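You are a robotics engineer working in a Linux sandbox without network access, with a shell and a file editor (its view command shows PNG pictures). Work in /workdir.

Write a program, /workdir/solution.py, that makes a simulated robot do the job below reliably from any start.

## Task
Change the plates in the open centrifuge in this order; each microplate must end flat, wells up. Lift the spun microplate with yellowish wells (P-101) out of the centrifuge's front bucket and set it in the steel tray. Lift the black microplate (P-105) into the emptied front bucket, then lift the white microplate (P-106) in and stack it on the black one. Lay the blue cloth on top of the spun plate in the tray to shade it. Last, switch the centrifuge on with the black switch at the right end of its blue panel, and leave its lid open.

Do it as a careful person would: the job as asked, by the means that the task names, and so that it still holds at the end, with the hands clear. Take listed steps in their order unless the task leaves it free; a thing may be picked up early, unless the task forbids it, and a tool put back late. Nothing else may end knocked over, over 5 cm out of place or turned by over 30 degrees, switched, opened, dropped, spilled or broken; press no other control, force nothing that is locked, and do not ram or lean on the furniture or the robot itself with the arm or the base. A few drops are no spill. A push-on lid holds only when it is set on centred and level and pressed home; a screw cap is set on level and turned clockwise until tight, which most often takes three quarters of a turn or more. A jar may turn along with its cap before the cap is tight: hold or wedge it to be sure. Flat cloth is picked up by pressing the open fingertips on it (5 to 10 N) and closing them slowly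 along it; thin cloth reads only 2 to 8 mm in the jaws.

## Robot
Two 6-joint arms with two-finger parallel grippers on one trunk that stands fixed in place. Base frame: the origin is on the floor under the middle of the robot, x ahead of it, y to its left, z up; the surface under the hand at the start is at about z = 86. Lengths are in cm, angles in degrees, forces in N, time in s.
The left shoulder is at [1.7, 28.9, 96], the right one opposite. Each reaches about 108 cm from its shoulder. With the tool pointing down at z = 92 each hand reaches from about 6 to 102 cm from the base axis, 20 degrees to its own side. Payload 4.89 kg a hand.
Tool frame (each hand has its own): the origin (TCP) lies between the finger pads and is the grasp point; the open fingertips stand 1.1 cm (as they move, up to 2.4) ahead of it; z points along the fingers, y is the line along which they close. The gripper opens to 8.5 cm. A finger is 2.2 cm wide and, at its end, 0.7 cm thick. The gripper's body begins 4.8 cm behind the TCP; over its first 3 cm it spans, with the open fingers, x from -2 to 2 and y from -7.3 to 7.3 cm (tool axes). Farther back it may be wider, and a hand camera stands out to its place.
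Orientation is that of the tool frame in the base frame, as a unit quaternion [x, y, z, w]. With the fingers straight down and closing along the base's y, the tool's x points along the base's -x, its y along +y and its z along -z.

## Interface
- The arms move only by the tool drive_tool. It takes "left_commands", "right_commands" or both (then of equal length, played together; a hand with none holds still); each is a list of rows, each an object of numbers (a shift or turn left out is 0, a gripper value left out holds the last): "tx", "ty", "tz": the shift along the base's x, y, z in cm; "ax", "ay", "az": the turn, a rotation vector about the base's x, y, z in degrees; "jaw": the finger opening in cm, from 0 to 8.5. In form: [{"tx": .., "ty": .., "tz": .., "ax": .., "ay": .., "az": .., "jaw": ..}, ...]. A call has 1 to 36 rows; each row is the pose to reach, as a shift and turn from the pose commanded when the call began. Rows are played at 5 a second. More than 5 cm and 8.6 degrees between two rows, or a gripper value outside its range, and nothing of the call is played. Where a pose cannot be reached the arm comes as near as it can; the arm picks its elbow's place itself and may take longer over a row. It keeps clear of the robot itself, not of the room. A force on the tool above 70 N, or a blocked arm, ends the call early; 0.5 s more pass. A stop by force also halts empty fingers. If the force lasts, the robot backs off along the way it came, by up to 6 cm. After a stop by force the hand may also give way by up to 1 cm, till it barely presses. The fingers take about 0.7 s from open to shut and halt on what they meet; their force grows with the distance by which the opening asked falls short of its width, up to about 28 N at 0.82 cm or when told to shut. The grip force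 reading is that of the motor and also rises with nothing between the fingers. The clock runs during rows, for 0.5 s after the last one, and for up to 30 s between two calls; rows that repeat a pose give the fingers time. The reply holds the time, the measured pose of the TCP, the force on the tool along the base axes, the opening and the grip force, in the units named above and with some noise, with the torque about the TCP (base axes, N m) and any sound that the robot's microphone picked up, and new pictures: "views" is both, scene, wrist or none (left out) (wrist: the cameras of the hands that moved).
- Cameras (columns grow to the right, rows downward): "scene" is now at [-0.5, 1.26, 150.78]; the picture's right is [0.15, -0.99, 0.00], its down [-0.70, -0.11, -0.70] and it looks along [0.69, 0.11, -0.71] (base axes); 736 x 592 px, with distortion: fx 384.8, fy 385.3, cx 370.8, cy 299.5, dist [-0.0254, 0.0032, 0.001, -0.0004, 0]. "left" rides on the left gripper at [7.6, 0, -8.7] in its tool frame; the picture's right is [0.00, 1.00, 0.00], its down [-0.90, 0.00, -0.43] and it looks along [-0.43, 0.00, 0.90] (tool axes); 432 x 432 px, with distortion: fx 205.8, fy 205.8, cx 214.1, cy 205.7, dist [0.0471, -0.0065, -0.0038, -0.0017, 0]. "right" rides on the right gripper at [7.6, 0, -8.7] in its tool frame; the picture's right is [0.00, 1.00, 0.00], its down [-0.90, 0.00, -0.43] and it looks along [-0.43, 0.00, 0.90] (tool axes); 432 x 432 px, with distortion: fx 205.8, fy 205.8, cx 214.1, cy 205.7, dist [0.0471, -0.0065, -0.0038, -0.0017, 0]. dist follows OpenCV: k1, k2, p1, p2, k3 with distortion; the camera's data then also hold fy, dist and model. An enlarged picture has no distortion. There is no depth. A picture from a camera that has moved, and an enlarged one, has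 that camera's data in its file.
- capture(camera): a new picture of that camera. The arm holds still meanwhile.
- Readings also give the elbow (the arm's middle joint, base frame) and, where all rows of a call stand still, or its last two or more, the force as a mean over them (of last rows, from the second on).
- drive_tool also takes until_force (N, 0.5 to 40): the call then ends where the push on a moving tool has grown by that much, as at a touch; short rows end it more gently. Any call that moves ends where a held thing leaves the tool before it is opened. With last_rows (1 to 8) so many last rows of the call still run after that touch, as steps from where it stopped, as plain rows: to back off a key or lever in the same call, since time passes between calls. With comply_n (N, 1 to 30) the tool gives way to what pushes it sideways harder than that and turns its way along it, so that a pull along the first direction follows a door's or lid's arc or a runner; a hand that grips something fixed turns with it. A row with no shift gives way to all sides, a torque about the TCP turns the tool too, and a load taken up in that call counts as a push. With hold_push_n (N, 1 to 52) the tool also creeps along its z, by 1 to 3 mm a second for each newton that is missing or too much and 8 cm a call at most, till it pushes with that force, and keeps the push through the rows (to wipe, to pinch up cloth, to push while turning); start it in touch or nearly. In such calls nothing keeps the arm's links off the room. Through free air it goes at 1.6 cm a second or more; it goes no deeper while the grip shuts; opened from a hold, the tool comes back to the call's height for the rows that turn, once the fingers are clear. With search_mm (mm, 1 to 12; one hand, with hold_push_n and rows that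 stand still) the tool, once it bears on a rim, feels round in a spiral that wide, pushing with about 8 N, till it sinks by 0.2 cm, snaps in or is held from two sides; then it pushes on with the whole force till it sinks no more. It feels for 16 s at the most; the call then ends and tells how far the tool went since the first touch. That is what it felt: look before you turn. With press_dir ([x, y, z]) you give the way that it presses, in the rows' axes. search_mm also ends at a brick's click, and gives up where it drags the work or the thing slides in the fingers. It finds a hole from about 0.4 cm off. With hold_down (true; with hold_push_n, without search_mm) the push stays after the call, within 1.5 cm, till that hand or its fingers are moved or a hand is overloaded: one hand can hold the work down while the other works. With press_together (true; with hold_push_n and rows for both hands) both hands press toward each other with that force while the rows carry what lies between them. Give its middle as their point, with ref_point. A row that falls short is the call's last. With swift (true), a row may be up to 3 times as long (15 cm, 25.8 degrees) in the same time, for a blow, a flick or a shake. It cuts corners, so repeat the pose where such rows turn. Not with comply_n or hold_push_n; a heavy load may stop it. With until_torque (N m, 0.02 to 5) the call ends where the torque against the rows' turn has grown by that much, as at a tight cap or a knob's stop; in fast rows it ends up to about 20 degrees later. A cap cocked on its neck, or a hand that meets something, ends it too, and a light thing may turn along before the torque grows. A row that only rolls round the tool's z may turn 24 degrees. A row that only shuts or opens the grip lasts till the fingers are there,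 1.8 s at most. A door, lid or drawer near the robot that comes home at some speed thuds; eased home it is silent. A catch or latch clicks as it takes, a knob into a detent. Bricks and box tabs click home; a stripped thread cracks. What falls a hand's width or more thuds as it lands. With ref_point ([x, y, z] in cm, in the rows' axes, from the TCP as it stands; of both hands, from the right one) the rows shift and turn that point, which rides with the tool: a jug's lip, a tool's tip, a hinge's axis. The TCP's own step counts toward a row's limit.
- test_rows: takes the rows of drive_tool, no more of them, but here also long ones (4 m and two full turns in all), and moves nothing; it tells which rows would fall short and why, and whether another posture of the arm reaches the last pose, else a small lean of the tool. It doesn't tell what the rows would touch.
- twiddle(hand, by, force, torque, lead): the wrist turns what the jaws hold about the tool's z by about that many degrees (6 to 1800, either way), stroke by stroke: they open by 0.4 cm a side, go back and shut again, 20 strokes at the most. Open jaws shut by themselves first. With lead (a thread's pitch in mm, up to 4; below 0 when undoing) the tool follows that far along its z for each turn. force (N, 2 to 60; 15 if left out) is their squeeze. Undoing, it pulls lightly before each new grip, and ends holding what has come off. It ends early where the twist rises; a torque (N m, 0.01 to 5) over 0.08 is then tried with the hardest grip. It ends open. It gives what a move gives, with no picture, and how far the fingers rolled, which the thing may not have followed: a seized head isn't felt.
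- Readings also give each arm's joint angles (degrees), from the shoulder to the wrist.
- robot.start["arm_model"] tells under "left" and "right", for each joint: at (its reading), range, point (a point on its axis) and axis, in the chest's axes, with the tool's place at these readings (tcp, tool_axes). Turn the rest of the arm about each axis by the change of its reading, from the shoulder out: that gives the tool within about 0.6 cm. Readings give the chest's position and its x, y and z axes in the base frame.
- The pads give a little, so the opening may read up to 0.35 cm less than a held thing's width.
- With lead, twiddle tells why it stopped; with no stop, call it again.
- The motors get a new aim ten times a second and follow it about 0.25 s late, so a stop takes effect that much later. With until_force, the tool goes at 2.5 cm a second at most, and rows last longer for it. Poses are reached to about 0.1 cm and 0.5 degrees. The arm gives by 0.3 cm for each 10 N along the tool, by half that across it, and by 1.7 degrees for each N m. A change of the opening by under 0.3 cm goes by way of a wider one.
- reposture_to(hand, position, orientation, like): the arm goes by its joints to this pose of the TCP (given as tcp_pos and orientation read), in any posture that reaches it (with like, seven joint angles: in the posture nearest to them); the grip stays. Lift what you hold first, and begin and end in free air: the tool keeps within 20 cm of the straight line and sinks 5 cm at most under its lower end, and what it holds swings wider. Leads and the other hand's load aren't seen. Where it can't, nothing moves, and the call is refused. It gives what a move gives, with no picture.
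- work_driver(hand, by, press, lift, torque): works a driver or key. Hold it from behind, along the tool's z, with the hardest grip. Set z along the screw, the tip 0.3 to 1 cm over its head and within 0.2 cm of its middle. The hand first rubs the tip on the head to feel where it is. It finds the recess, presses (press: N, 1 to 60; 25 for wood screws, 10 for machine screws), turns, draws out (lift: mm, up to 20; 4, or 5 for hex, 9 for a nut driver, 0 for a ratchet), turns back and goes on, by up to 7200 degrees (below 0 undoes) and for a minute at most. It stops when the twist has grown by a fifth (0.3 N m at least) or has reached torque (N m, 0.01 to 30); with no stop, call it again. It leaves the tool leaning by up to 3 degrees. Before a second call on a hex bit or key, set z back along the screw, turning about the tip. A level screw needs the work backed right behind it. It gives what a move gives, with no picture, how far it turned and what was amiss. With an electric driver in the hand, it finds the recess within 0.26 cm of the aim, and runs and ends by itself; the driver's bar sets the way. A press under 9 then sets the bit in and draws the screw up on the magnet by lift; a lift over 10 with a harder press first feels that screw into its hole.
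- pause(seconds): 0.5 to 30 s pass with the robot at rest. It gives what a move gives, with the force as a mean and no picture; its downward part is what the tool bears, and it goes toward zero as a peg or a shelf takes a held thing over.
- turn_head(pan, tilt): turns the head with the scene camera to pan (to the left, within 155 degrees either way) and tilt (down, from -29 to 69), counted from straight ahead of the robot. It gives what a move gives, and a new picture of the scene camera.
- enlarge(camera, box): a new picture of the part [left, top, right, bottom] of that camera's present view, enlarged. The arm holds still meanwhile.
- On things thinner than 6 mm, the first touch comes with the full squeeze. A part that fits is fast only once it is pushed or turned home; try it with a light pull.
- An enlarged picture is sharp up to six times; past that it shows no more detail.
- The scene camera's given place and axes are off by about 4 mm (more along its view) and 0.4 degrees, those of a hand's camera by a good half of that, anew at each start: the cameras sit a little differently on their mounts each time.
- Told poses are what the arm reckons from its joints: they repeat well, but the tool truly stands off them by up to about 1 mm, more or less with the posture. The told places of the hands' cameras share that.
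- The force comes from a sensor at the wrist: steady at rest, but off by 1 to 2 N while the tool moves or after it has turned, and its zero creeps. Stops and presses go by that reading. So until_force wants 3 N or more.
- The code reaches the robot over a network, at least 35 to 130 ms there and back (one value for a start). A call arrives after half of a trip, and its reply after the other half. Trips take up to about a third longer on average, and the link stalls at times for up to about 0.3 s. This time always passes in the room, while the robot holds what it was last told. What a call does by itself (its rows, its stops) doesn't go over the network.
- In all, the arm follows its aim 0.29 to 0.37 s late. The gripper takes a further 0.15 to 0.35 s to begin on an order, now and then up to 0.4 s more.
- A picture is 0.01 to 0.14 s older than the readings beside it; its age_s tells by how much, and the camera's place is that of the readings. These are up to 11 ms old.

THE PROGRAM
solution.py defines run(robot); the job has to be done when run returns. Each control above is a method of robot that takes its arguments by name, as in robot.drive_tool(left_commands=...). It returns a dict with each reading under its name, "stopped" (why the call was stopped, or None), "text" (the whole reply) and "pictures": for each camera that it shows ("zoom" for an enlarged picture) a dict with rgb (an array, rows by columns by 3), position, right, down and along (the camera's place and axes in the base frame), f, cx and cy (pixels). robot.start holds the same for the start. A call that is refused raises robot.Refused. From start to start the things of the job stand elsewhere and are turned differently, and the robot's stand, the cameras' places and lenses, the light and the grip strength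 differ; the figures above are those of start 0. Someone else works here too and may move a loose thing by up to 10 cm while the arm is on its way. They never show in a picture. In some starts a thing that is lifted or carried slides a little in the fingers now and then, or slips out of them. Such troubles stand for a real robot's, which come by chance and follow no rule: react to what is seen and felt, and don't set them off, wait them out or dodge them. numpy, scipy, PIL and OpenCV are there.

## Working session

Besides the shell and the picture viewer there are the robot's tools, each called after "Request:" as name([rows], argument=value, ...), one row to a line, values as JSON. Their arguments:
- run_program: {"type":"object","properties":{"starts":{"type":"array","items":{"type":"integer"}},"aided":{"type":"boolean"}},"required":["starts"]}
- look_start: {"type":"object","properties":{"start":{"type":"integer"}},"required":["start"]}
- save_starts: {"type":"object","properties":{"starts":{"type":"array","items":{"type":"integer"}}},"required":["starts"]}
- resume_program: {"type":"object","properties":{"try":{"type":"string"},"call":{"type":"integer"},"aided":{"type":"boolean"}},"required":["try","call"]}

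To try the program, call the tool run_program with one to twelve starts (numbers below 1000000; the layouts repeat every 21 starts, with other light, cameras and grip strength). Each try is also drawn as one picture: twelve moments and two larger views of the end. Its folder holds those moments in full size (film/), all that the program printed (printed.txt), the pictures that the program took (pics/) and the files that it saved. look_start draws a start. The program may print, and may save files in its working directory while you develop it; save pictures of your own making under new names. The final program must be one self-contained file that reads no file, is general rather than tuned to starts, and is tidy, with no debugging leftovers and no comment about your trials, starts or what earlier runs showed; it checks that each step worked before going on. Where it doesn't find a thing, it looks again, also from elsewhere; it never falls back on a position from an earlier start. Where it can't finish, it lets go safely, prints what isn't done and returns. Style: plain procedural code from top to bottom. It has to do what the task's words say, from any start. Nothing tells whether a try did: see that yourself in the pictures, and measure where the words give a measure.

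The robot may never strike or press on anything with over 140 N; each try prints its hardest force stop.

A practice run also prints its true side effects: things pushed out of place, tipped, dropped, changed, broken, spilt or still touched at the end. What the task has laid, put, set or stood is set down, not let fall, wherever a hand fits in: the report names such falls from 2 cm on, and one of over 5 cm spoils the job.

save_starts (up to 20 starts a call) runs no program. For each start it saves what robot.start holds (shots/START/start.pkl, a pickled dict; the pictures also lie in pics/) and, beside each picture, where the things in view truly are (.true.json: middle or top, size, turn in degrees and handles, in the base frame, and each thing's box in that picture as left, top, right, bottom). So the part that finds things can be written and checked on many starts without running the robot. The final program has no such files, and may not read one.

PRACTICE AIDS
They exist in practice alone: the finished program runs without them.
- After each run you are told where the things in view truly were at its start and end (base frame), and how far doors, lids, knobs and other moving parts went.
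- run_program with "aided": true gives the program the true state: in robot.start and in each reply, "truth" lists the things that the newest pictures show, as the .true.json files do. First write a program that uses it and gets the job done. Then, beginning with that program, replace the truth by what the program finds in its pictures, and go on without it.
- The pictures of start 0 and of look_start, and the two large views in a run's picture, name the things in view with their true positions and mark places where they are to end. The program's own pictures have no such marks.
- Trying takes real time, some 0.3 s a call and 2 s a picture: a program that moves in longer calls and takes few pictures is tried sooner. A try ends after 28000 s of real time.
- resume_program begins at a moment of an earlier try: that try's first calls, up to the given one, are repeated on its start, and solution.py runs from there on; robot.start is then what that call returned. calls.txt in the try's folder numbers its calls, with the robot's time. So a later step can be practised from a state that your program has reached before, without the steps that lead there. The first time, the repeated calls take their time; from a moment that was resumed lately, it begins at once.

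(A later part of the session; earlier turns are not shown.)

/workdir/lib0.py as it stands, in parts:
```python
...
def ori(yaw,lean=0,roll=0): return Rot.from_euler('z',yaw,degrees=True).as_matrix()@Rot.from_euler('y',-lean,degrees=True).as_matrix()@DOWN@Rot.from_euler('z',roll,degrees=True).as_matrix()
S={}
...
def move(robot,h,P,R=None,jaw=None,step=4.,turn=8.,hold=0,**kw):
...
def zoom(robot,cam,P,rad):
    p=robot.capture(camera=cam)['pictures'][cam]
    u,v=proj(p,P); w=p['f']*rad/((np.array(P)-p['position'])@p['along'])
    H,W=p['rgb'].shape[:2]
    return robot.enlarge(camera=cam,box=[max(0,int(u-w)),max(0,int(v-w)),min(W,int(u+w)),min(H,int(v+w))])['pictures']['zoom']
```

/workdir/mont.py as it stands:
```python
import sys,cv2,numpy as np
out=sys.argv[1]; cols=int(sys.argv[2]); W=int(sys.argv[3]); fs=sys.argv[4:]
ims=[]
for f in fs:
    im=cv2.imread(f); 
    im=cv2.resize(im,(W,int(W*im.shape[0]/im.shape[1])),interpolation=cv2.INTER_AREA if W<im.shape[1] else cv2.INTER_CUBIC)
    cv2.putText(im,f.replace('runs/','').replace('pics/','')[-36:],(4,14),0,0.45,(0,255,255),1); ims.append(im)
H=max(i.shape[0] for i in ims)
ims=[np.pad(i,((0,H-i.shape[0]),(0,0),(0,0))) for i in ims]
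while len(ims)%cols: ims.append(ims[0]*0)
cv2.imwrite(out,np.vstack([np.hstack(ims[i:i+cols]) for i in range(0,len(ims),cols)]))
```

```bash
cd /workdir; grep '^move' runs/006_start1/printed.txt | sed -n '4,30p' | sed 's/move right//; s/ q \[[^]]*\]//; s/  */ /g; s/the force on the tool changed.*/FORCE/' | cut -c1-250; echo;  grep '^move' runs/006_start0/printed.txt | sed -n '5,13p' | sed 's/move right//; s/  */ /g; s/the force on the tool changed.*/FORCE/' | cut -c1-250; cd runs/006_start1/pics; ls *.png | tr '\n' ' '
```

```text
 9.2 [ 99.2 -20. 96. ] err [0. 0. 0.03] [ 0.073 -0.149 0.245] F [0.3, 0.2, -0.5] M [-0.04, -0.01, -0.01] jaw 8.53 0.1 None
 11.1 [101.2 -20. 85.624] err [-0.02 0. -0.074] [ 0.06 -0.149 -0.338] F [0.1, 0.5, -0.1] M [-0.06, 0.01, -0.02] jaw 8.53 0.1 None
 12.4 [101.2 -20. 85.624] err [0.03 0. 0.046] [ 0.04 -0.282 -0.226] F [-0.3, 0.0, -0.4] M [0.0, -0.07, 0.01] jaw 8.53 0.0 None
 14.5 [101.2 -20. 83.124] err [-0.05 0.01 -0.094] [0.206 0.303 0.153] F [0.3, 0.4, 0.3] M [-0.04, 0.08, -0.01] jaw 8.53 0.1 None
 16.7 [101.2 -20. 83.124] err [0.04 0.05 0.066] [-0.398 -0.036 0.279] F [0.1, 0.2, 0.4] M [-0.03, 0.1, 0.0] jaw 7.99 43.3 None
 18.8 [101.2 -20. 89.124] err [ 0.03 -0.02 -0.064] [ 0.04 -0.036 -0.226] F [0.4, 0.2, -1.0] M [-0.02, 0.06, 0.0] jaw 7.99 43.9 None
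 20.5 [ 93.2 -20. 91. ] err [-0.01 -0.06 0.05] [ 0.04 -0.036 -0.226] F [0.4, 0.6, -0.7] M [-0.07, 0.05, -0.03] jaw 7.99 43.0 None
 25.7 [38.122 -3.049 91. ] err [ 0.008 0.029 -0.03 ] [0.056 0.316 0.229] F [0.4, 0.0, -0.2] M [-0.01, 0.07, 0.0] jaw 7.99 43.2 None
 27.0 [38.122 -3.049 91. ] err [0.028 0.009 0.07 ] [-0.062 -0.193 0.197] F [0.5, 0.1, 0.3] M [-0.04, 0.11, 0.02] jaw 7.99 42.8 None
 29.2 [38.122 -3.049 87.524] err [-0.002 0.059 1.326] [-0.087 -0.083 0.202] F [-0.2, 0.0, -1.2] M [0.0, -0.02, -0.01] jaw 7.99 43.1 stopped in row 8 (right hand): FORCE
 31.3 [38.12 -2.99 88.85] err [-0.01 -0.08 0.02] [0. 0. 0.] F [-0.4, -0.1, -0.4] M [0.0, -0.06, -0.02] jaw 8.53 0.1 None
 32.9 [38.12 -2.99 92.85] err [ 0. 0.01 -0.04] [-0.08 -0.176 -0.397] F [-0.2, -0.2, -1.1] M [0.02, -0.08, -0.01] jaw 8.53 0.1 None
 34.0 [35.12 -2.99 96. ] err [-0.02 -0.02 0.07] [0.104 0.191 0.139] F [0.1, -0.4, -0.5] M [0.05, 0.0, 0.01] jaw 8.53 0.1 None
 36.1 [ 42.4 -22.077 96. ] err [ 0.03 0.017 -0.02 ] [-0.047 -0.035 -0.055] F [0.0, 0.1, -0.5] M [-0.02, -0.01, -0.01] jaw 8.53 0.1 None
 37.7 [ 44.4 -22.077 90.424] err [-0.08 -0.013 -0.024] [-0.16 -0.034 -0.075] F [-0.3, -0.3, 0.0] M [0.04, -0.03, 0.01] jaw 8.53 0.2 None
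 39.0 [ 44.4 -22.077 90.424] err [ 0.03 -0.013 -0.004] [ 0.423 -0.152 -0.088] F [-0.3, 0.2, -0.1] M [-0.03, -0.04, -0.01] jaw 8.53 0.2 None
 40.7 [ 44.4 -22.077 87.924] err [0.05 0.027 0.896] [ 0.066 -0.036 -0.035] F [0.4, 0.0, 0.0] M [0.02, 0.02, -0.04] jaw 8.53 0.3 stopped in row 5 (right hand): FORCE
 43.0 [ 44.4 -22.077 87.924] err [-0.09 -0.133 0.736] [-0.5 -0.164 -0.136] F [-3.3, -4.9, 18.3] M [-0.18, 0.21, -0.03] jaw 2.41 32.8 None
 44.5 [ 44.4 -22.077 91. ] err [ 0.07 0.107 -0.75 ] [0.102 0.302 0.436] F [0.6, -0.3, -0.5] M [0.05, 0.07, -0.02] jaw 0.0 34.6 None
 48.6 [ 93.4 -20. 91. ] err [0. 0.05 0.02] [ 0.153 0.19 -0.206] F [-0.1, 0.0, -0.8] M [0.02, -0.05, -0.02] jaw 0.0 34.4 None
 50.4 [101.4 -20. 89.124] err [ 0.04 -0.06 -0.024] [ 0.073 -0.149 0.245] F [-0.3, -0.1, -0.4] M [0.03, -0.06, -0.03] jaw 0.0 34.5 None
 51.8 [101.4 -20. 89.124] err [-0.05 0.06 -0.004] [ 0.04 -0.169 -0.226] F [0.0, -0.4, -0.1] M [0.08, 0.0, -0.01] jaw 0.0 35.1 None
 55.6 [101.4 -20. 82.624] err [-0.04 -0.02 1.216] [0.093 0.077 0.133] F [0.4, 0.1, 1.1] M [-0.03, 0.06, 0.03] jaw 0.0 34.3 stopped in row 17 (right hand): FORCE
 58.3 [101.36 -20.02 83.84] err [ 0.05 -0.05 -0.01] [0. 0. 0.] F [0.2, 0.7, -0.2] M [-0.1, 0.04, -0.03] jaw 8.53 0.0 None
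 60.0 [101.36 -20.02 87.84] err [ 0.03 -0.01 0.01] [0.093 0.077 0.133] F [0.0, 0.3, -0.3] M [-0.05, 0.0, -0.01] jaw 8.53 0.2 None
 61.4 [ 98.36 -20.02 96. ] err [-0.02 0.07 -0.06] [-0.206 -0.036 -0.153] F [0.1, 0.4, -0.7] M [-0.06, -0.01, -0.03] jaw 8.53 0.0 None
 65.2 [ 49.113 -36.819 96. ] err [-0.043 0.009 -0.04 ] [ 0.198 -0.11 0.231] F [0.7, 0.8, -0.3] M [-0.11, 0.09, -0.04] jaw 8.53 0.1 None

 14.5 [106.2 -15. 85.745] err [ 0.02 -0.04 -0.035] [-0.293 -0.261 0.14 ] F [-1.9, 4.5, -1.1] M [-0.48, -0.24, -0.33] jaw 8.5 0.2 q [9.0, 78.3, 0.0, 21.1, 138.4, 95.9, -173.3] None
 15.8 [106.2 -15. 85.745] err [0.03 0.05 0.065] [ 0.178 -0.408 0.185] F [-2.1, 4.4, -1.2] M [-0.46, -0.27, -0.33] jaw 8.5 0.0 q [9.0, 78.2, 0.0, 21.2, 138.6, 95.5, -173.0] None
 17.7 [106.2 -15. 83.245] err [ 0.02 -0.02 0.005] [0.216 0.101 0.076] F [0.2, 0.4, -0.1] M [-0.07, 0.01, -0.02] jaw 8.5 0.0 q [8.9, 80.0, 0.0, 21.0, 139.7, 95.4, -173.0] None
 19.9 [106.2 -15. 83.245] err [0. 0.04 0.035] [-0.178 0.101 -0.185] F [-0.1, -0.2, 3.4] M [0.0, 0.12, 0.01] jaw 8.01 27.8 q [9.1, 80.4, 0.0, 20.3, 139.1, 96.0, -172.9] None
 21.9 [106.2 -15. 89.245] err [ 0. -0.08 -0.105] [-0.178 0.209 -0.185] F [-0.2, 0.1, -1.3] M [-0.03, -0.07, -0.02] jaw 8.01 27.3 q [9.0, 76.7, 0.0, 19.1, 134.3, 95.9, -172.9] None
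 23.6 [ 98.2 -15. 91. ] err [-0.02 0.03 0.04] [-0.178 -0.153 -0.185] F [0.7, 0.5, -1.2] M [-0.06, 0.01, -0.07] jaw 8.01 27.8 q [10.0, 58.6, 0.0, 53.3, 150.5, 96.5, -172.2] None
 28.8 [43.41 2.342 91. ] err [ 0. -0.012 -0.02 ] [ 0.448 0.052 -0.029] F [0.5, 0.0, -1.0] M [0.0, 0.01, -0.01] jaw 8.01 28.0 q [45.9, 19.6, 0.0, 124.0, 176.0, 113.0, -147.7] None
 30.1 [43.41 2.342 91. ] err [ 0.01 -0.012 -0.03 ] [-0.118 0.234 0.508] F [0.7, 0.4, -0.9] M [-0.03, 0.05, -0.03] jaw 8.01 28.3 q [45.9, 19.6, 0.0, 124.0, 175.8, 113.0, -148.3] None
 32.4 [43.41 2.342 87.645] err [0.04 0.038 0.825] [-0.152 -0.24 -0.002] F [-0.3, 0.5, 1.0] M [-0.08, 0.06, -0.04] jaw 8.01 28.2 q [46.2, 23.2, 0.0, 124.5, 179.9, 113.7, -147.8] stopped in row 9 (right hand): FORCE
000_left.png 000_right.png 000_scene.png 001_scene.png 006_right.png 007_right.png 008_zoom.png 010_right.png 011_right.png 013_right.png 014_scene.png 015_zoom.png 016_right.png 020_right.png 021_right.png 022_scene.png 023_zoom.png 026_right.png 027_right.png 028_zoom.png 029_right.png 031_right.png 032_zoom.png 034_right.png 035_right.png 036_right.png 038_scene.png 039_zoom.png 040_right.png 044_right.png 045_right.png 047_scene.png 048_zoom.png 051_right.png 053_right.png 054_zoom.png 055_right.png 056_right.png 057_zoom.png 060_right.png 061_right.png 062_right.png 064_scene.png 065_zoom.png 066_right.png 070_right.png 071_right.png 073_scene.png 074_zoom.png 077_right.png 078_right.png 079_zoom.png 083_right.png 084_zoom.png 099_right.png 100_zoom.png 101_scene.png 102_zoom.png 
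```

```bash
cd /workdir/runs/006_start1/pics; python3 ../../../mont.py ../../../v/m.png 4 370 010_right.png 015_zoom.png 016_right.png 020_right.png 023_zoom.png 028_zoom.png 029_right.png 035_right.png 066_right.png 070_right.png 100_zoom.png 102_zoom.png; cd ../../006_start0/pics;  python3 ../../../mont.py ../../../v/m2.png 4 370 010_right.png 015_zoom.png 020_right.png 044_right.png 048_zoom.png 054_zoom.png 074_zoom.png 079_zoom.png
```

```text
[ WARN:0@0.007] global loadsave.cpp:275 findDecoder imread_('010_right.png'): can't open/read file: check file path/integrity
Traceback (most recent call last):
  File "/workdir/runs/006_start0/pics/../../../mont.py", line 6, in <module>
    im=cv2.resize(im,(W,int(W*im.shape[0]/im.shape[1])),interpolation=cv2.INTER_AREA if W<im.shape[1] else cv2.INTER_CUBIC)
                              ^^^^^^^^
AttributeError: 'NoneType' object has no attribute 'shape'
```

View /workdir/v/m.png

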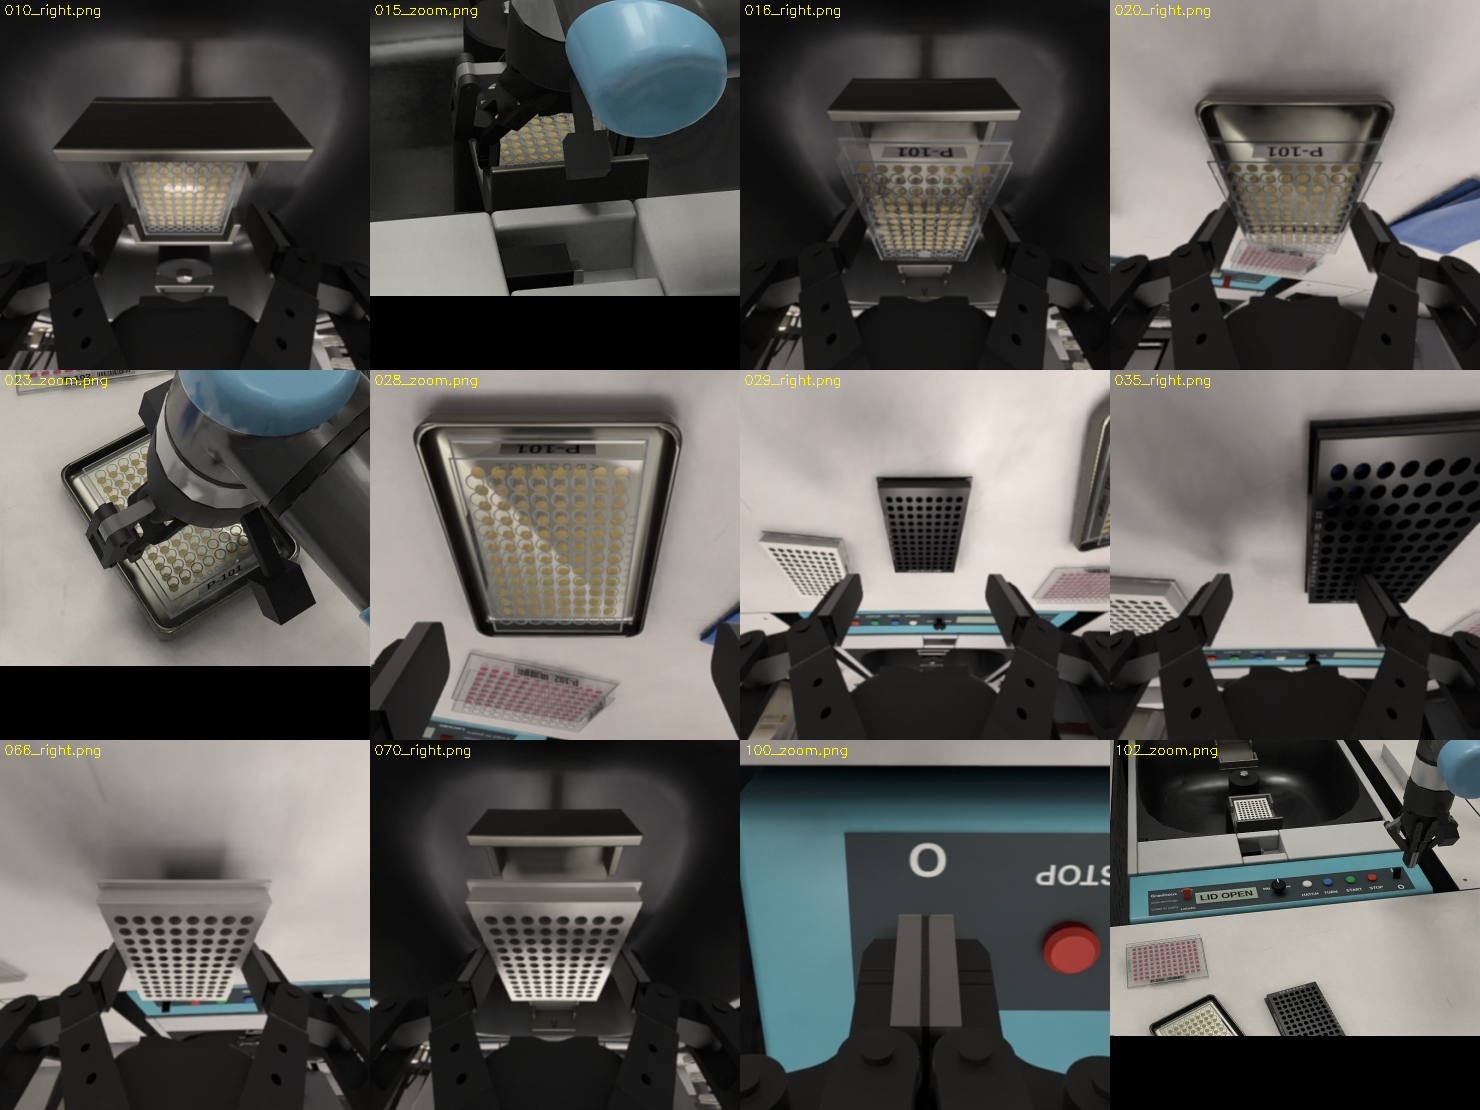

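View /workdir/v/m2.png

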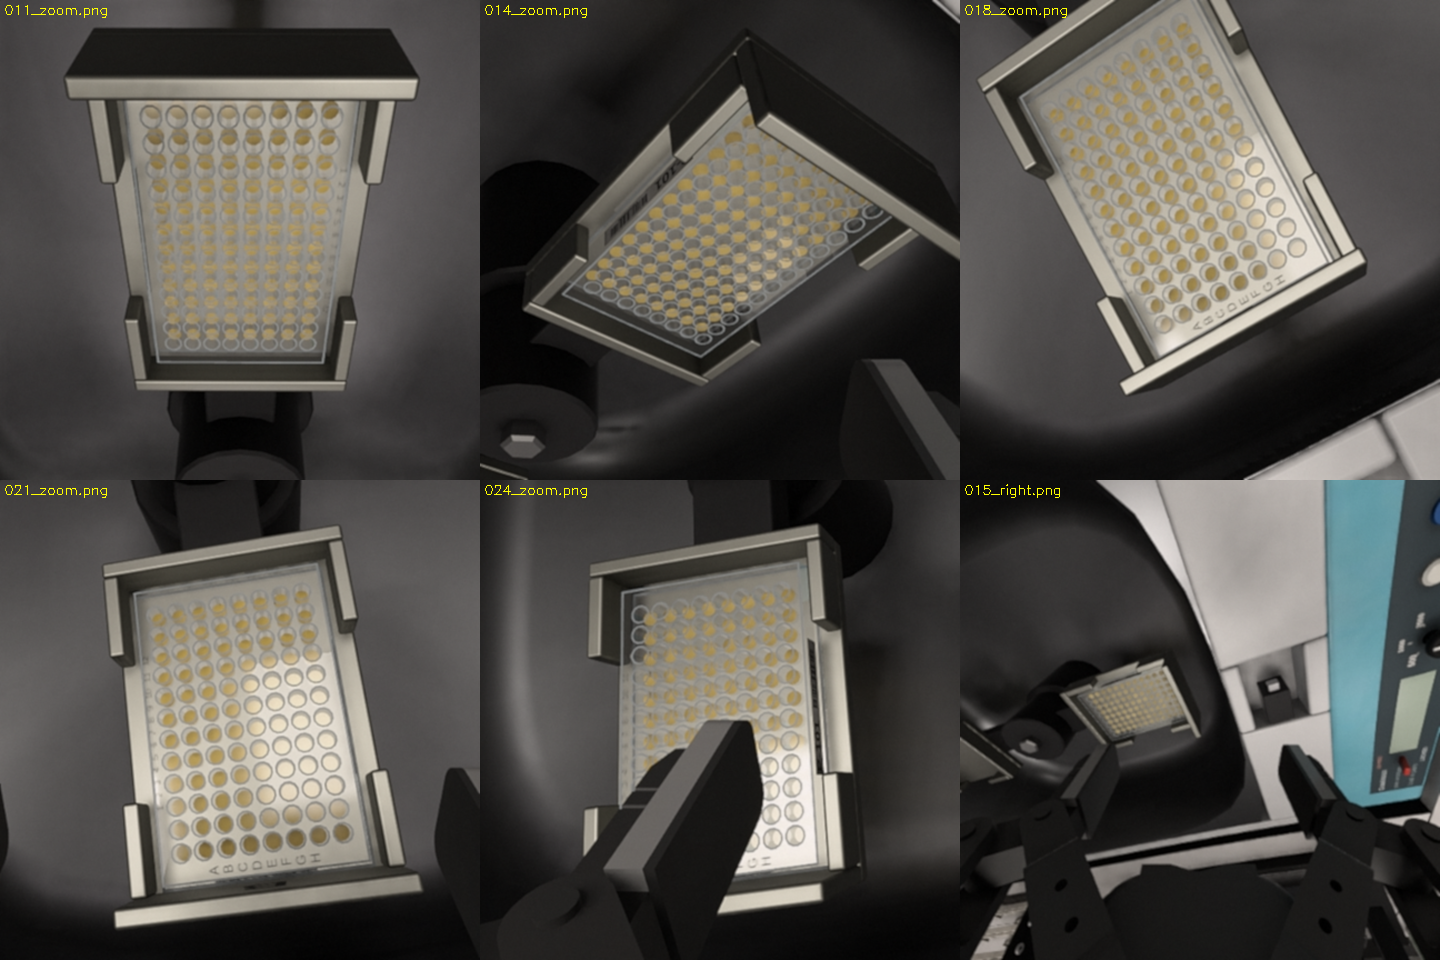

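```bash
cd /workdir/runs/006_start0/pics; ls *.png | tr '\n' ' ' | cut -c1-700; python3 ../../../mont.py ../../../v/m2.png 4 370 ../../006_start1/pics/032_zoom.png ../../006_start1/pics/034_right.png $(ls *right.png | sed -n '4p;8p;17p') $(ls *zoom.png | sed -n '2p;11p;12p'); sed -n 24,32p ../../006_start1/calls.txt
```

```text
000_left.png 000_right.png 000_scene.png 001_scene.png 006_right.png 008_right.png 009_zoom.png 011_right.png 012_right.png 014_right.png 015_scene.png 016_zoom.png 017_right.png 021_right.png 022_right.png 023_scene.png 024_zoom.png 027_right.png 028_right.png 029_zoom.png 030_right.png 032_right.png 033_zoom.png 035_right.png 036_right.png 037_right.png 039_scene.png 040_zoom.png 041_right.png 045_right.png 046_right.png 048_scene.png 049_zoom.png 052_right.png 054_right.png 055_zoom.png 056_right.png 057_right.png 058_zoom.png 061_right.png 062_right.png 063_right.png 065_scene.png 066_zoom.png 067_right.png 071_right.png 072_right.png 074_scene.png 075_zoom.png 078_right.png 079_right.pn
24 34.1 s capture
25 34.1 s enlarge
26 36.1 s drive_tool
27 36.1 s capture
28 36.2 s enlarge
29 37.7 s drive_tool
30 39.0 s drive_tool
31 40.7 s drive_tool
32 43.0 s drive_tool
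```

View /workdir/v/m2.png

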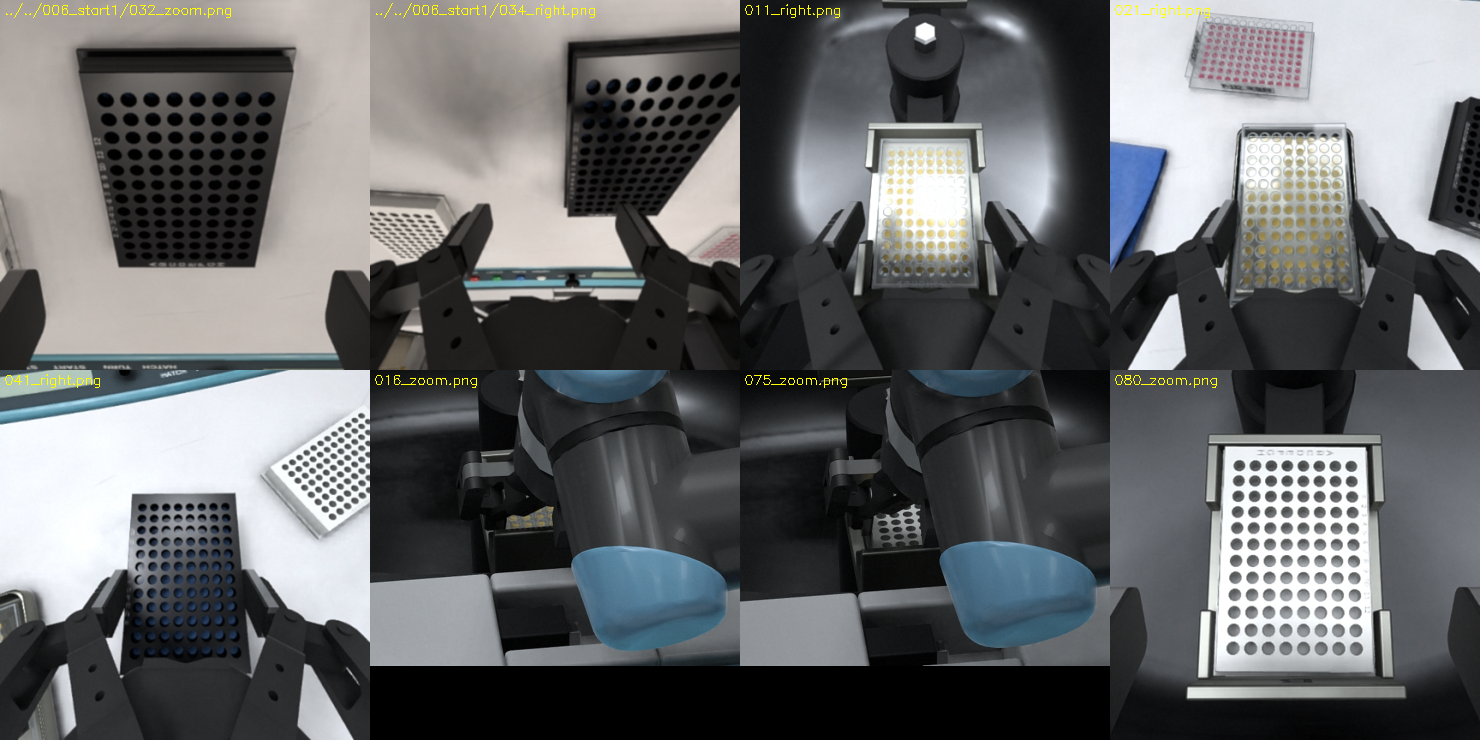

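```bash
cd /workdir; cat >> lib0.py <<'E'
import builtins
def print(*a):
    with open('log.txt','a') as f: builtins.print(*a,file=f)
U=np.array([0,0,1.])
def tr(r,name):
    T=r['truth']['things'] if isinstance(r['truth'],dict) else r['truth']
    return [{k:v for k,v in t.items() if k not in('box','name')} for t in T if name in t['name']][:1]
E
cat lib0.py > solution.py; cat >> solution.py <<'E'
def run(robot):
    S['r']=robot.pause(seconds=0.5)
    move(robot,'right',(45,-35,105),ori(0))
    h='left'; JAW=4.5
    c=np.array([38.0,16.1,86.3]); t=np.array([39.3,-2.6,87.8])
    def look(P):
        zoom(robot,'scene',P,14); print(tr(robot.capture(camera='scene'),'cloth'))
    move(robot,h,c+12*U,ori(0),jaw=JAW,views='wrist')
    move(robot,h,c+5*U,ori(0))
    move(robot,h,c+1*U,ori(0),step=.4,until_force=6,views='wrist')
    rows=[{'jaw':float(j)} for j in np.r_[JAW,JAW,np.linspace(JAW,0,12)[1:],0,0]]
    r=S['r']=robot.drive_tool(left_commands=rows,hold_push_n=7,views='wrist'); print(r['text'])
    look(c)
    move(robot,h,c+6*U,ori(0),step=1); look(c)
    move(robot,h,c+12*U,ori(0),step=1,views='wrist'); look(c+5*U)
    move(robot,h,t+11*U,ori(25),step=2); look(t+5*U)
    move(robot,h,t+2*U,ori(25),step=.5,until_force=4); look(t)
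    rows=[{'jaw':float(j)} for j in np.r_[np.linspace(0,JAW,8)[1:],JAW]]
    r=S['r']=robot.drive_tool(left_commands=rows,views='wrist'); print(r['text'])
    move(robot,h,t+12*U,ori(25),step=1,views='wrist')
    move(robot,h,(40,30,110),ori(0)); look(t)
E
```

```text
(no output)
```

Request:
resume_program(try="runs/006_start1", call=25, aided=true)

```text
start 1: the program ran to its end; ended at 79 s after 31 calls; force stops 0; side effects: none; picture: runs/007_start1/film.png
truly, at the start (base frame, cm): clear microplate middle [102.5, -20.0, 81.9], turned 0.0 degrees; small steel tray middle [39.3, -2.5, 86.7], turned -65.0 degrees; black microplate middle [45.7, -22.1, 86.7], turned 179.0 degrees; centrifuge bucket B top [102.7, -20.0, 81.2], turned -90.0 degrees; white microplate middle [52.4, -37.0, 86.7], turned 172.0 degrees; blue cleaning cloth middle [37.9, 16.1, 86.3], its own corners [[32.6, 21.6, 86.1], [32.4, 21.1, 86.3], [32.6, 21.0, 86.5], [33.0, 21.5, 86.6]], 28% lying open; centrifuge power switch middle [71.5, -42.5, 86.6], turned to -18.0 degrees (shut -18.0, open 18.0); clear microplate middle [56.5, 2.4, 86.7], turned -88.0 degrees; centrifuge start key middle [72.4, -33.5, 85.8], slid to -0.0 (shut 0.0, open 0.3); centrifuge stop key middle [72.4, -37.8, 85.8], slid to -0.0 (shut 0.0, open 0.3); rotor turn key middle [72.4, -29.0, 85.8], slid to -0.0 (shut 0.0, open 0.3); hatch key middle [72.4, -25.0, 85.8], slid to -0.0 (shut 0.0, open 0.3); centrifuge speed dial middle [71.4, -19.2, 86.9], turned to 0.0 degrees (shut -60.0, open 60.0); lid release lever middle [72.1, -2.2, 86.6], turned to 18.0 degrees (shut -18.0, open 18.0); clear plate lid middle [55.5, -64.0, 86.5], turned -87.0 degrees; blue tube cap middle [40.0,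 46.0, 97.1], turned -90.0 degrees
truly, at the end (base frame, cm): clear microplate middle [39.3, -2.6, 87.1], turned 25.0 degrees; small steel tray middle [39.3, -2.5, 86.7], turned -65.0 degrees; black microplate middle [45.7, -22.1, 86.7], turned 179.0 degrees; white microplate middle [52.4, -37.0, 86.7], turned 172.0 degrees; blue cleaning cloth middle [39.5, -3.0, 88.6], its own corners [[32.9, -0.6, 87.9], [32.8, -1.2, 88.1], [33.0, -1.6, 88.3], [33.1, -0.6, 88.4]], 23% lying open; centrifuge power switch middle [71.5, -42.5, 86.6], turned to -18.0 degrees (shut -18.0, open 18.0); blue tube cap middle [40.0, 46.0, 97.1], turned -90.0 degrees; sample tube middle [40.0, 46.0, 91.7], turned -90.0 degrees; centrifuge start key middle [72.4, -33.5, 85.8], slid to -0.0 (shut 0.0, open 0.3); centrifuge stop key middle [72.4, -37.8, 85.8], slid to -0.0 (shut 0.0, open 0.3); rotor turn key middle [72.4, -29.0, 85.8], slid to -0.0 (shut 0.0, open 0.3); hatch key middle [72.4, -25.0, 85.8], slid to -0.0 (shut 0.0, open 0.3); centrifuge speed dial middle [71.4, -19.2, 86.9], turned to 0.0 degrees (shut -60.0, open 60.0); clear plate lid middle [55.5, -64.0, 86.5], turned -87.0 degrees; clear microplate middle [56.5, 2.4, 86.7], turned -88.0 degrees; reader power switch middle [82.0, 36.4, 111.3], turned to 18.0 degrees (shut -18.0, open 18.0)
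truly, parts that move: centrifuge power switch turns from -18 (shut) to 18 (open) degrees: -18 at the start, -18 to -18 on the way, -18 at the end; centrifuge start key slides from 0 (shut) to 3 (open) mm: -0 at the start, -0 to -0 on the way, -0 at the end; centrifuge stop key slides from 0 (shut) to 3 (open) mm: -0 at the start, -0 to -0 on the way, -0 at the end; rotor turn key slides from 0 (shut) to 3 (open) mm: -0 at the start, -0 to -0 on the way, -0 at the end; hatch key slides from 0 (shut) to 3 (open) mm: -0 at the start, -0 to -0 on the way, -0 at the end; centrifuge speed dial turns from -60 (shut) to 60 (open) degrees: 0 at the start, 0 to 0 on the way, 0 at the end; lid release lever turns from -18 (shut) to 18 (open) degrees: 18 at the start, 18 to 18 on the way, 18 at the end; lid lock bolt slides from 0 (shut) to 24 (open) mm: -0 at the start, -0 to -0 on the way, -0 at the end
```

```bash
cd /workdir/runs/007_start1; ls; grep -v '^right\|^chest\|^head\|elbow\|joint\|orient\|moment' log.txt | sed 's/ q \[[^]]*\]//; s/  */ /g; s/the force on the tool changed.*/FORCE/; s/.own_corners.*lies/ lies/' | cut -c1-230; cd pics; python3 ../../../mont.py ../../../v/m.png 3 490 *zoom.png
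```

```text
calls.txt
film
film.png
log.txt
pics
printed.txt
solution.py
move right 37.7 [ 45 -35 105] err [ 0. 0.02 -0.09] [0.229 0.229 0. ] F [0.0, -0.4, -0.3] M [0.05, 0.0, -0.02] jaw 8.53 0.2 None
move left 40.3 [38. 16.1 98.3] err [-0.06 0.05 -0.03] [0.229 0. 0. ] F [0.5, 0.8, -1.2] M [-0.13, 0.07, 0.01] jaw 4.52 0.2 None
move left 41.4 [38. 16.1 91.3] err [ 0.05 -0.06 0.08] [0. 0.115 0. ] F [0.5, 0.4, -0.7] M [-0.05, 0.07, 0.01] jaw 4.52 0.0 None
move left 44.0 [38. 16.1 87.3] err [0.07 0. 1.21] [0. 0. 0.] F [0.5, -0.1, 1.9] M [0.0, 0.08, -0.01] jaw 4.52 0.1 stopped in row 10 (left hand): FORCE
t: 52.8
left_tcp_pos: [38.05, 16.14, 88.81]
left_wrist_force: [-0.8, 0.5, 8.0]
left_mean force: [-0.2, 0.78, 7.34]
left_opening: 0.65
left_grasp_force: 17.5
[{'centre': [37.9, 16.0, 86.7], 'corners': [[43.4, 19.8, 86.3], [33.1, 20.2, 86.1], [32.9, 11.8, 86.1], [42.6, 11.5, 86.7]], 'top_z': 88.9,  lies_open': 0.18}]
move left 55.2 [38. 16.1 92.3] err [-0.08 -0.06 -0.24] [0. 0.344 0. ] F [0.1, 0.6, -0.6] M [-0.1, 0.02, -0.03] jaw 0.48 43.9 None
[{'centre': [37.8, 15.8, 88.9], 'corners': [[42.4, 11.7, 88.1], [42.5, 19.3, 87.7], [32.7, 18.6, 87.3], [32.9, 12.6, 87.7]], 'top_z': 91.7,  lies_open': 0.14}]
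move left 57.6 [38. 16.1 98.3] err [0.04 0.03 0.02] [-0.115 0.115 -0.115] F [0.3, 0.7, -0.6] M [-0.13, 0.05, -0.04] jaw 0.48 44.0 None
[{'centre': [37.9, 16.0, 95.0], 'corners': [[42.4, 11.8, 94.3], [42.6, 19.3, 94.0], [32.9, 18.7, 93.4], [33.0, 13.0, 93.6]], 'top_z': 97.9,  lies_open': 0.13}]
move left 60.5 [39.3 -2.6 98.8] err [-0.03 -0.04 -0.06] [ 0.05 -0.224 -0.042] F [1.0, 0.7, 0.6] M [-0.15, 0.16, -0.09] jaw 0.48 43.9 None
[{'centre': [39.3, -2.8, 95.4], 'corners': [[45.3, -4.5, 94.7], [41.7, 2.1, 94.3], [33.9, -1.8, 94.0], [36.1, -7.5, 93.9]], 'top_z': 98.4,  lies_open': 0.13}]
move left 65.0 [39.3 -2.6 89.8] err [0.08 0. 0.96] [-0.087 -0.137 0.07 ] F [0.2, -0.2, 3.0] M [0.0, 0.04, -0.04] jaw 0.48 44.0 stopped in row 18 (left hand): FORCE
[{'centre': [39.4, -2.8, 88.6], 'corners': [[45.5, -4.7, 88.6], [43.0, 2.5, 88.5], [33.4, -0.9, 88.0], [36.4, -8.2, 87.9]], 'top_z': 90.9,  lies_open': 0.17}]
t: 73.1
left_tcp_pos: [39.37, -2.59, 90.71]
left_wrist_force: [-0.2, 0.4, 0.7]
left_mean force: [-0.02, 0.31, 0.94]
left_opening: 4.49
left_grasp_force: 0.0
move left 76.0 [39.3 -2.6 99.8] err [-0.04 0.05 0.05] [-0.087 -0.137 -0.042] F [0.4, 0.1, 0.0] M [-0.04, 0.05, 0.0] jaw 4.49 0.1 None
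move left 78.5 [ 40 30 110] err [-0.05 0. -0.04] [-0.115 0.115 0.229] F [-0.6, -0.3, -0.9] M [0.04, -0.14, 0.03] jaw 4.49 0.0 None
[{'centre': [39.5, -3.0, 88.6], 'corners': [[46.4, -5.5, 88.1], [43.1, 3.3, 88.1], [32.9, -0.6, 87.9], [36.8, -9.6, 89.1]], 'top_z': 90.6,  lies_open': 0.23}]
```

View /workdir/v/m.png

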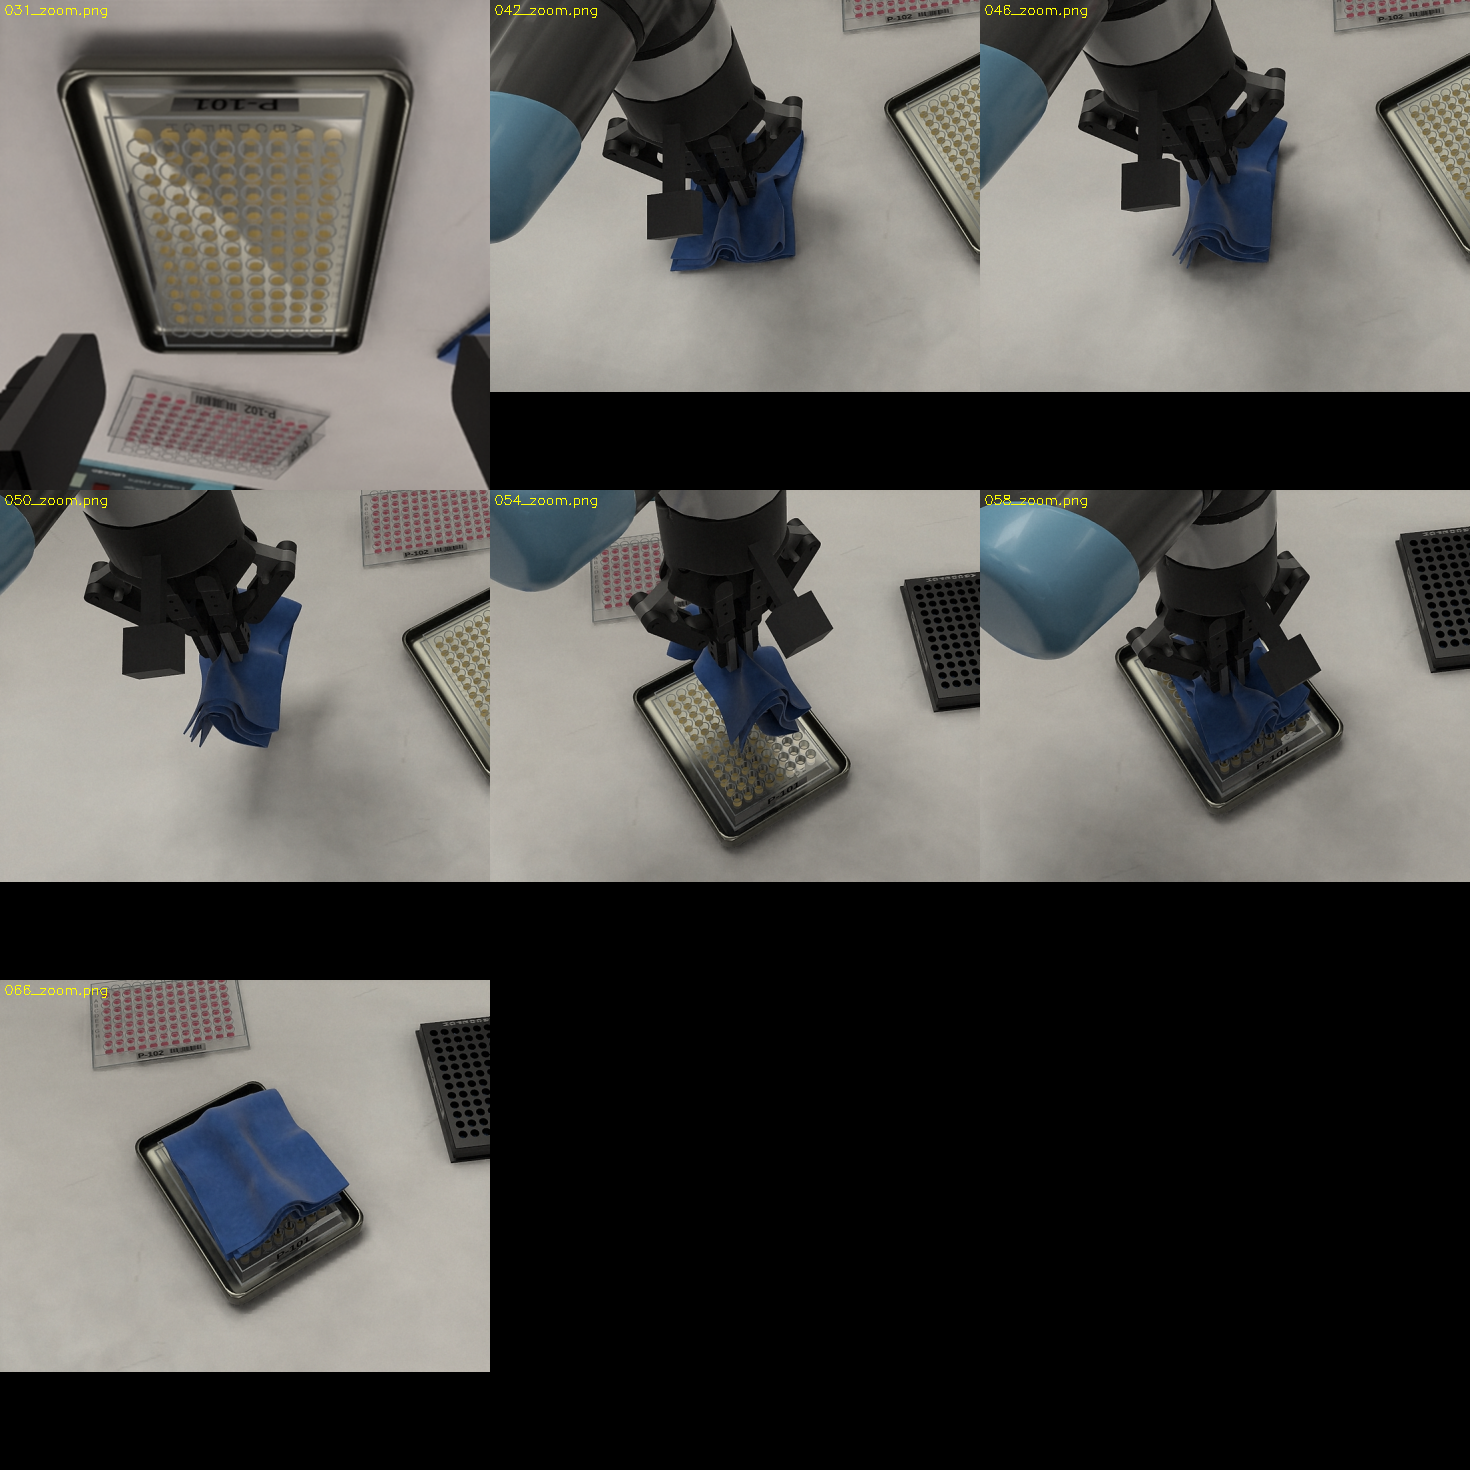

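```bash
cd /workdir; python3 - <<'E'
s=open('solution.py').read()
s=s.replace("""    rows=[{'jaw':float(j)} for j in np.r_[np.linspace(0,JAW,8)[1:],JAW]]
    r=S['r']=robot.drive_tool(left_commands=rows,views='wrist'); print(r['text'])""","""    rows=[{'jaw':float(j)} for j in np.r_[np.linspace(0.5,5.5,14)[1:],5.5]]
    r=S['r']=robot.drive_tool(left_commands=rows,hold_push_n=3,views='wrist'); print(r['text']); look(t)""")
s=s.replace("; look(c)\n","\n").replace("; look(c+5*U)","").replace("; look(t+5*U)","").replace("    look(c)\n","").replace("until_force=4); look(t)","until_force=4)")
open('solution.py','w').write(s)
E
```

```text
(no output)
```

Request:
resume_program(try="runs/006_start1", call=25, aided=true)

```text
start 1: the program ran to its end; ended at 76 s after 19 calls; force stops 0; side effects: none; picture: runs/008_start1/film.png
truly, at the start (base frame, cm): clear microplate middle [102.5, -20.0, 81.9], turned 0.0 degrees; small steel tray middle [39.3, -2.5, 86.7], turned -65.0 degrees; black microplate middle [45.7, -22.1, 86.7], turned 179.0 degrees; centrifuge bucket B top [102.7, -20.0, 81.2], turned -90.0 degrees; white microplate middle [52.4, -37.0, 86.7], turned 172.0 degrees; blue cleaning cloth middle [37.9, 16.1, 86.3], its own corners [[32.6, 21.6, 86.1], [32.4, 21.1, 86.3], [32.6, 21.0, 86.5], [33.0, 21.5, 86.6]], 28% lying open; centrifuge power switch middle [71.5, -42.5, 86.6], turned to -18.0 degrees (shut -18.0, open 18.0); clear microplate middle [56.5, 2.4, 86.7], turned -88.0 degrees; centrifuge start key middle [72.4, -33.5, 85.8], slid to -0.0 (shut 0.0, open 0.3); centrifuge stop key middle [72.4, -37.8, 85.8], slid to -0.0 (shut 0.0, open 0.3); rotor turn key middle [72.4, -29.0, 85.8], slid to -0.0 (shut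 0.0, open 0.3); hatch key middle [72.4, -25.0, 85.8], slid to -0.0 (shut 0.0, open 0.3); centrifuge speed dial middle [71.4, -19.2, 86.9], turned to 0.0 degrees (shut -60.0, open 60.0); lid release lever middle [72.1, -2.2, 86.6], turned to 18.0 degrees (shut -18.0, open 18.0); clear plate lid middle [55.5, -64.0, 86.5], turned -87.0 degrees; blue tube cap middle [40.0, 46.0, 97.1], turned -90.0 degrees
truly, at the end (base frame, cm): clear microplate middle [39.3, -2.6, 87.1], turned 25.0 degrees; small steel tray middle [39.3, -2.5, 86.7], turned -65.0 degrees; black microplate middle [45.7, -22.1, 86.7], turned 179.0 degrees; white microplate middle [52.4, -37.0, 86.7], turned 172.0 degrees; blue cleaning cloth middle [39.2, -2.5, 88.3], its own corners [[32.1, 0.5, 88.0], [32.2, -0.4, 88.1], [32.4, -0.7, 88.3], [32.5, 0.0, 88.5]], 27% lying open; centrifuge power switch middle [71.5, -42.5, 86.6], turned to -18.0 degrees (shut -18.0, open 18.0); blue tube cap middle [40.0, 46.0, 97.1], turned -90.0 degrees; sample tube middle [40.0, 46.0, 91.7], turned -90.0 degrees; centrifuge start key middle [72.4, -33.5, 85.8], slid to -0.0 (shut 0.0, open 0.3); centrifuge stop key middle [72.4, -37.8, 85.8], slid to -0.0 (shut 0.0, open 0.3); rotor turn key middle [72.4, -29.0, 85.8], slid to -0.0 (shut 0.0, open 0.3); hatch key middle [72.4, -25.0, 85.8], slid to -0.0 (shut 0.0, open 0.3); centrifuge speed dial middle [71.4, -19.2, 86.9], turned to 0.0 degrees (shut -60.0, open 60.0); clear plate lid middle [55.5, -64.0, 86.5], turned -87.0 degrees; clear microplate middle [56.5, 2.4, 86.7], turned -88.0 degrees; reader power switch middle [82.0, 36.4, 111.3], turned to 18.0 degrees (shut -18.0, open 18.0)
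truly, parts that move: centrifuge power switch turns from -18 (shut) to 18 (open) degrees: -18 at the start, -18 to -18 on the way, -18 at the end; centrifuge start key slides from 0 (shut) to 3 (open) mm: -0 at the start, -0 to -0 on the way, -0 at the end; centrifuge stop key slides from 0 (shut) to 3 (open) mm: -0 at the start, -0 to -0 on the way, -0 at the end; rotor turn key slides from 0 (shut) to 3 (open) mm: -0 at the start, -0 to -0 on the way, -0 at the end; hatch key slides from 0 (shut) to 3 (open) mm: -0 at the start, -0 to -0 on the way, -0 at the end; centrifuge speed dial turns from -60 (shut) to 60 (open) degrees: 0 at the start, 0 to 0 on the way, 0 at the end; lid release lever turns from -18 (shut) to 18 (open) degrees: 18 at the start, 18 to 18 on the way, 18 at the end; top left unit drawer slides from 0 (shut) to 395 (open) mm: 0 at the start, 0 to 0 on the way, 0 at the end
```

```bash
cd /workdir/runs/008_start1; grep -v '^right\|^chest\|^head\|elbow\|joint\|orient\|moment' log.txt | sed 's/ q \[[^]]*\]//; s/  */ /g; s/the force on the tool changed.*/FORCE/; s/.own_corners.*lies/ lies/' | cut -c1-230 | tail -12; cd pics; python3 ../../../mont.py ../../../v/m.png 3 490 $(ls *zoom.png | tail -2) $(ls *left.png | tail -1)
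```

```text
move left 61.1 [39.3 -2.6 98.8] err [ 0.01 0. -0.01] [ 0.448 0.099 -0.042] F [1.5, 0.6, 0.3] M [-0.1, 0.23, -0.02] jaw 0.75 18.4 None
move left 65.3 [39.3 -2.6 89.8] err [ 0.09 -0.05 0.93] [-0.087 -0.137 -0.042] F [-0.2, -0.3, 1.4] M [0.04, -0.04, 0.0] jaw 0.75 18.1 stopped in row 18 (left hand): FORCE
t: 69.9
left_tcp_pos: [39.33, -2.6, 90.18]
left_wrist_force: [-0.9, 0.1, 2.5]
left_mean force: [-0.53, -0.06, 1.51]
left_opening: 5.51
left_grasp_force: 0.5
[{'centre': [39.2, -2.5, 88.2], 'corners': [[46.5, -5.3, 88.0], [42.3, 4.6, 88.3], [32.1, 0.5, 88.0], [36.7, -9.7, 89.0]], 'top_z': 89.7,  lies_open': 0.27}]
move left 72.8 [39.3 -2.6 99.8] err [-0.01 0.07 -0.04] [-0.087 -0.137 -0.042] F [-0.6, 0.3, 0.3] M [-0.02, -0.09, 0.0] jaw 5.51 0.0 None
move left 75.4 [ 40 30 110] err [ 0.01 -0.06 -0.01] [-0.344 0.229 0.344] F [-0.9, -0.4, -0.3] M [0.08, -0.18, 0.03] jaw 5.51 0.0 None
[{'centre': [39.2, -2.5, 88.3], 'corners': [[46.5, -5.3, 88.1], [42.3, 4.6, 88.2], [32.1, 0.5, 88.0], [36.7, -9.5, 89.1]], 'top_z': 89.8,  lies_open': 0.27}]
```

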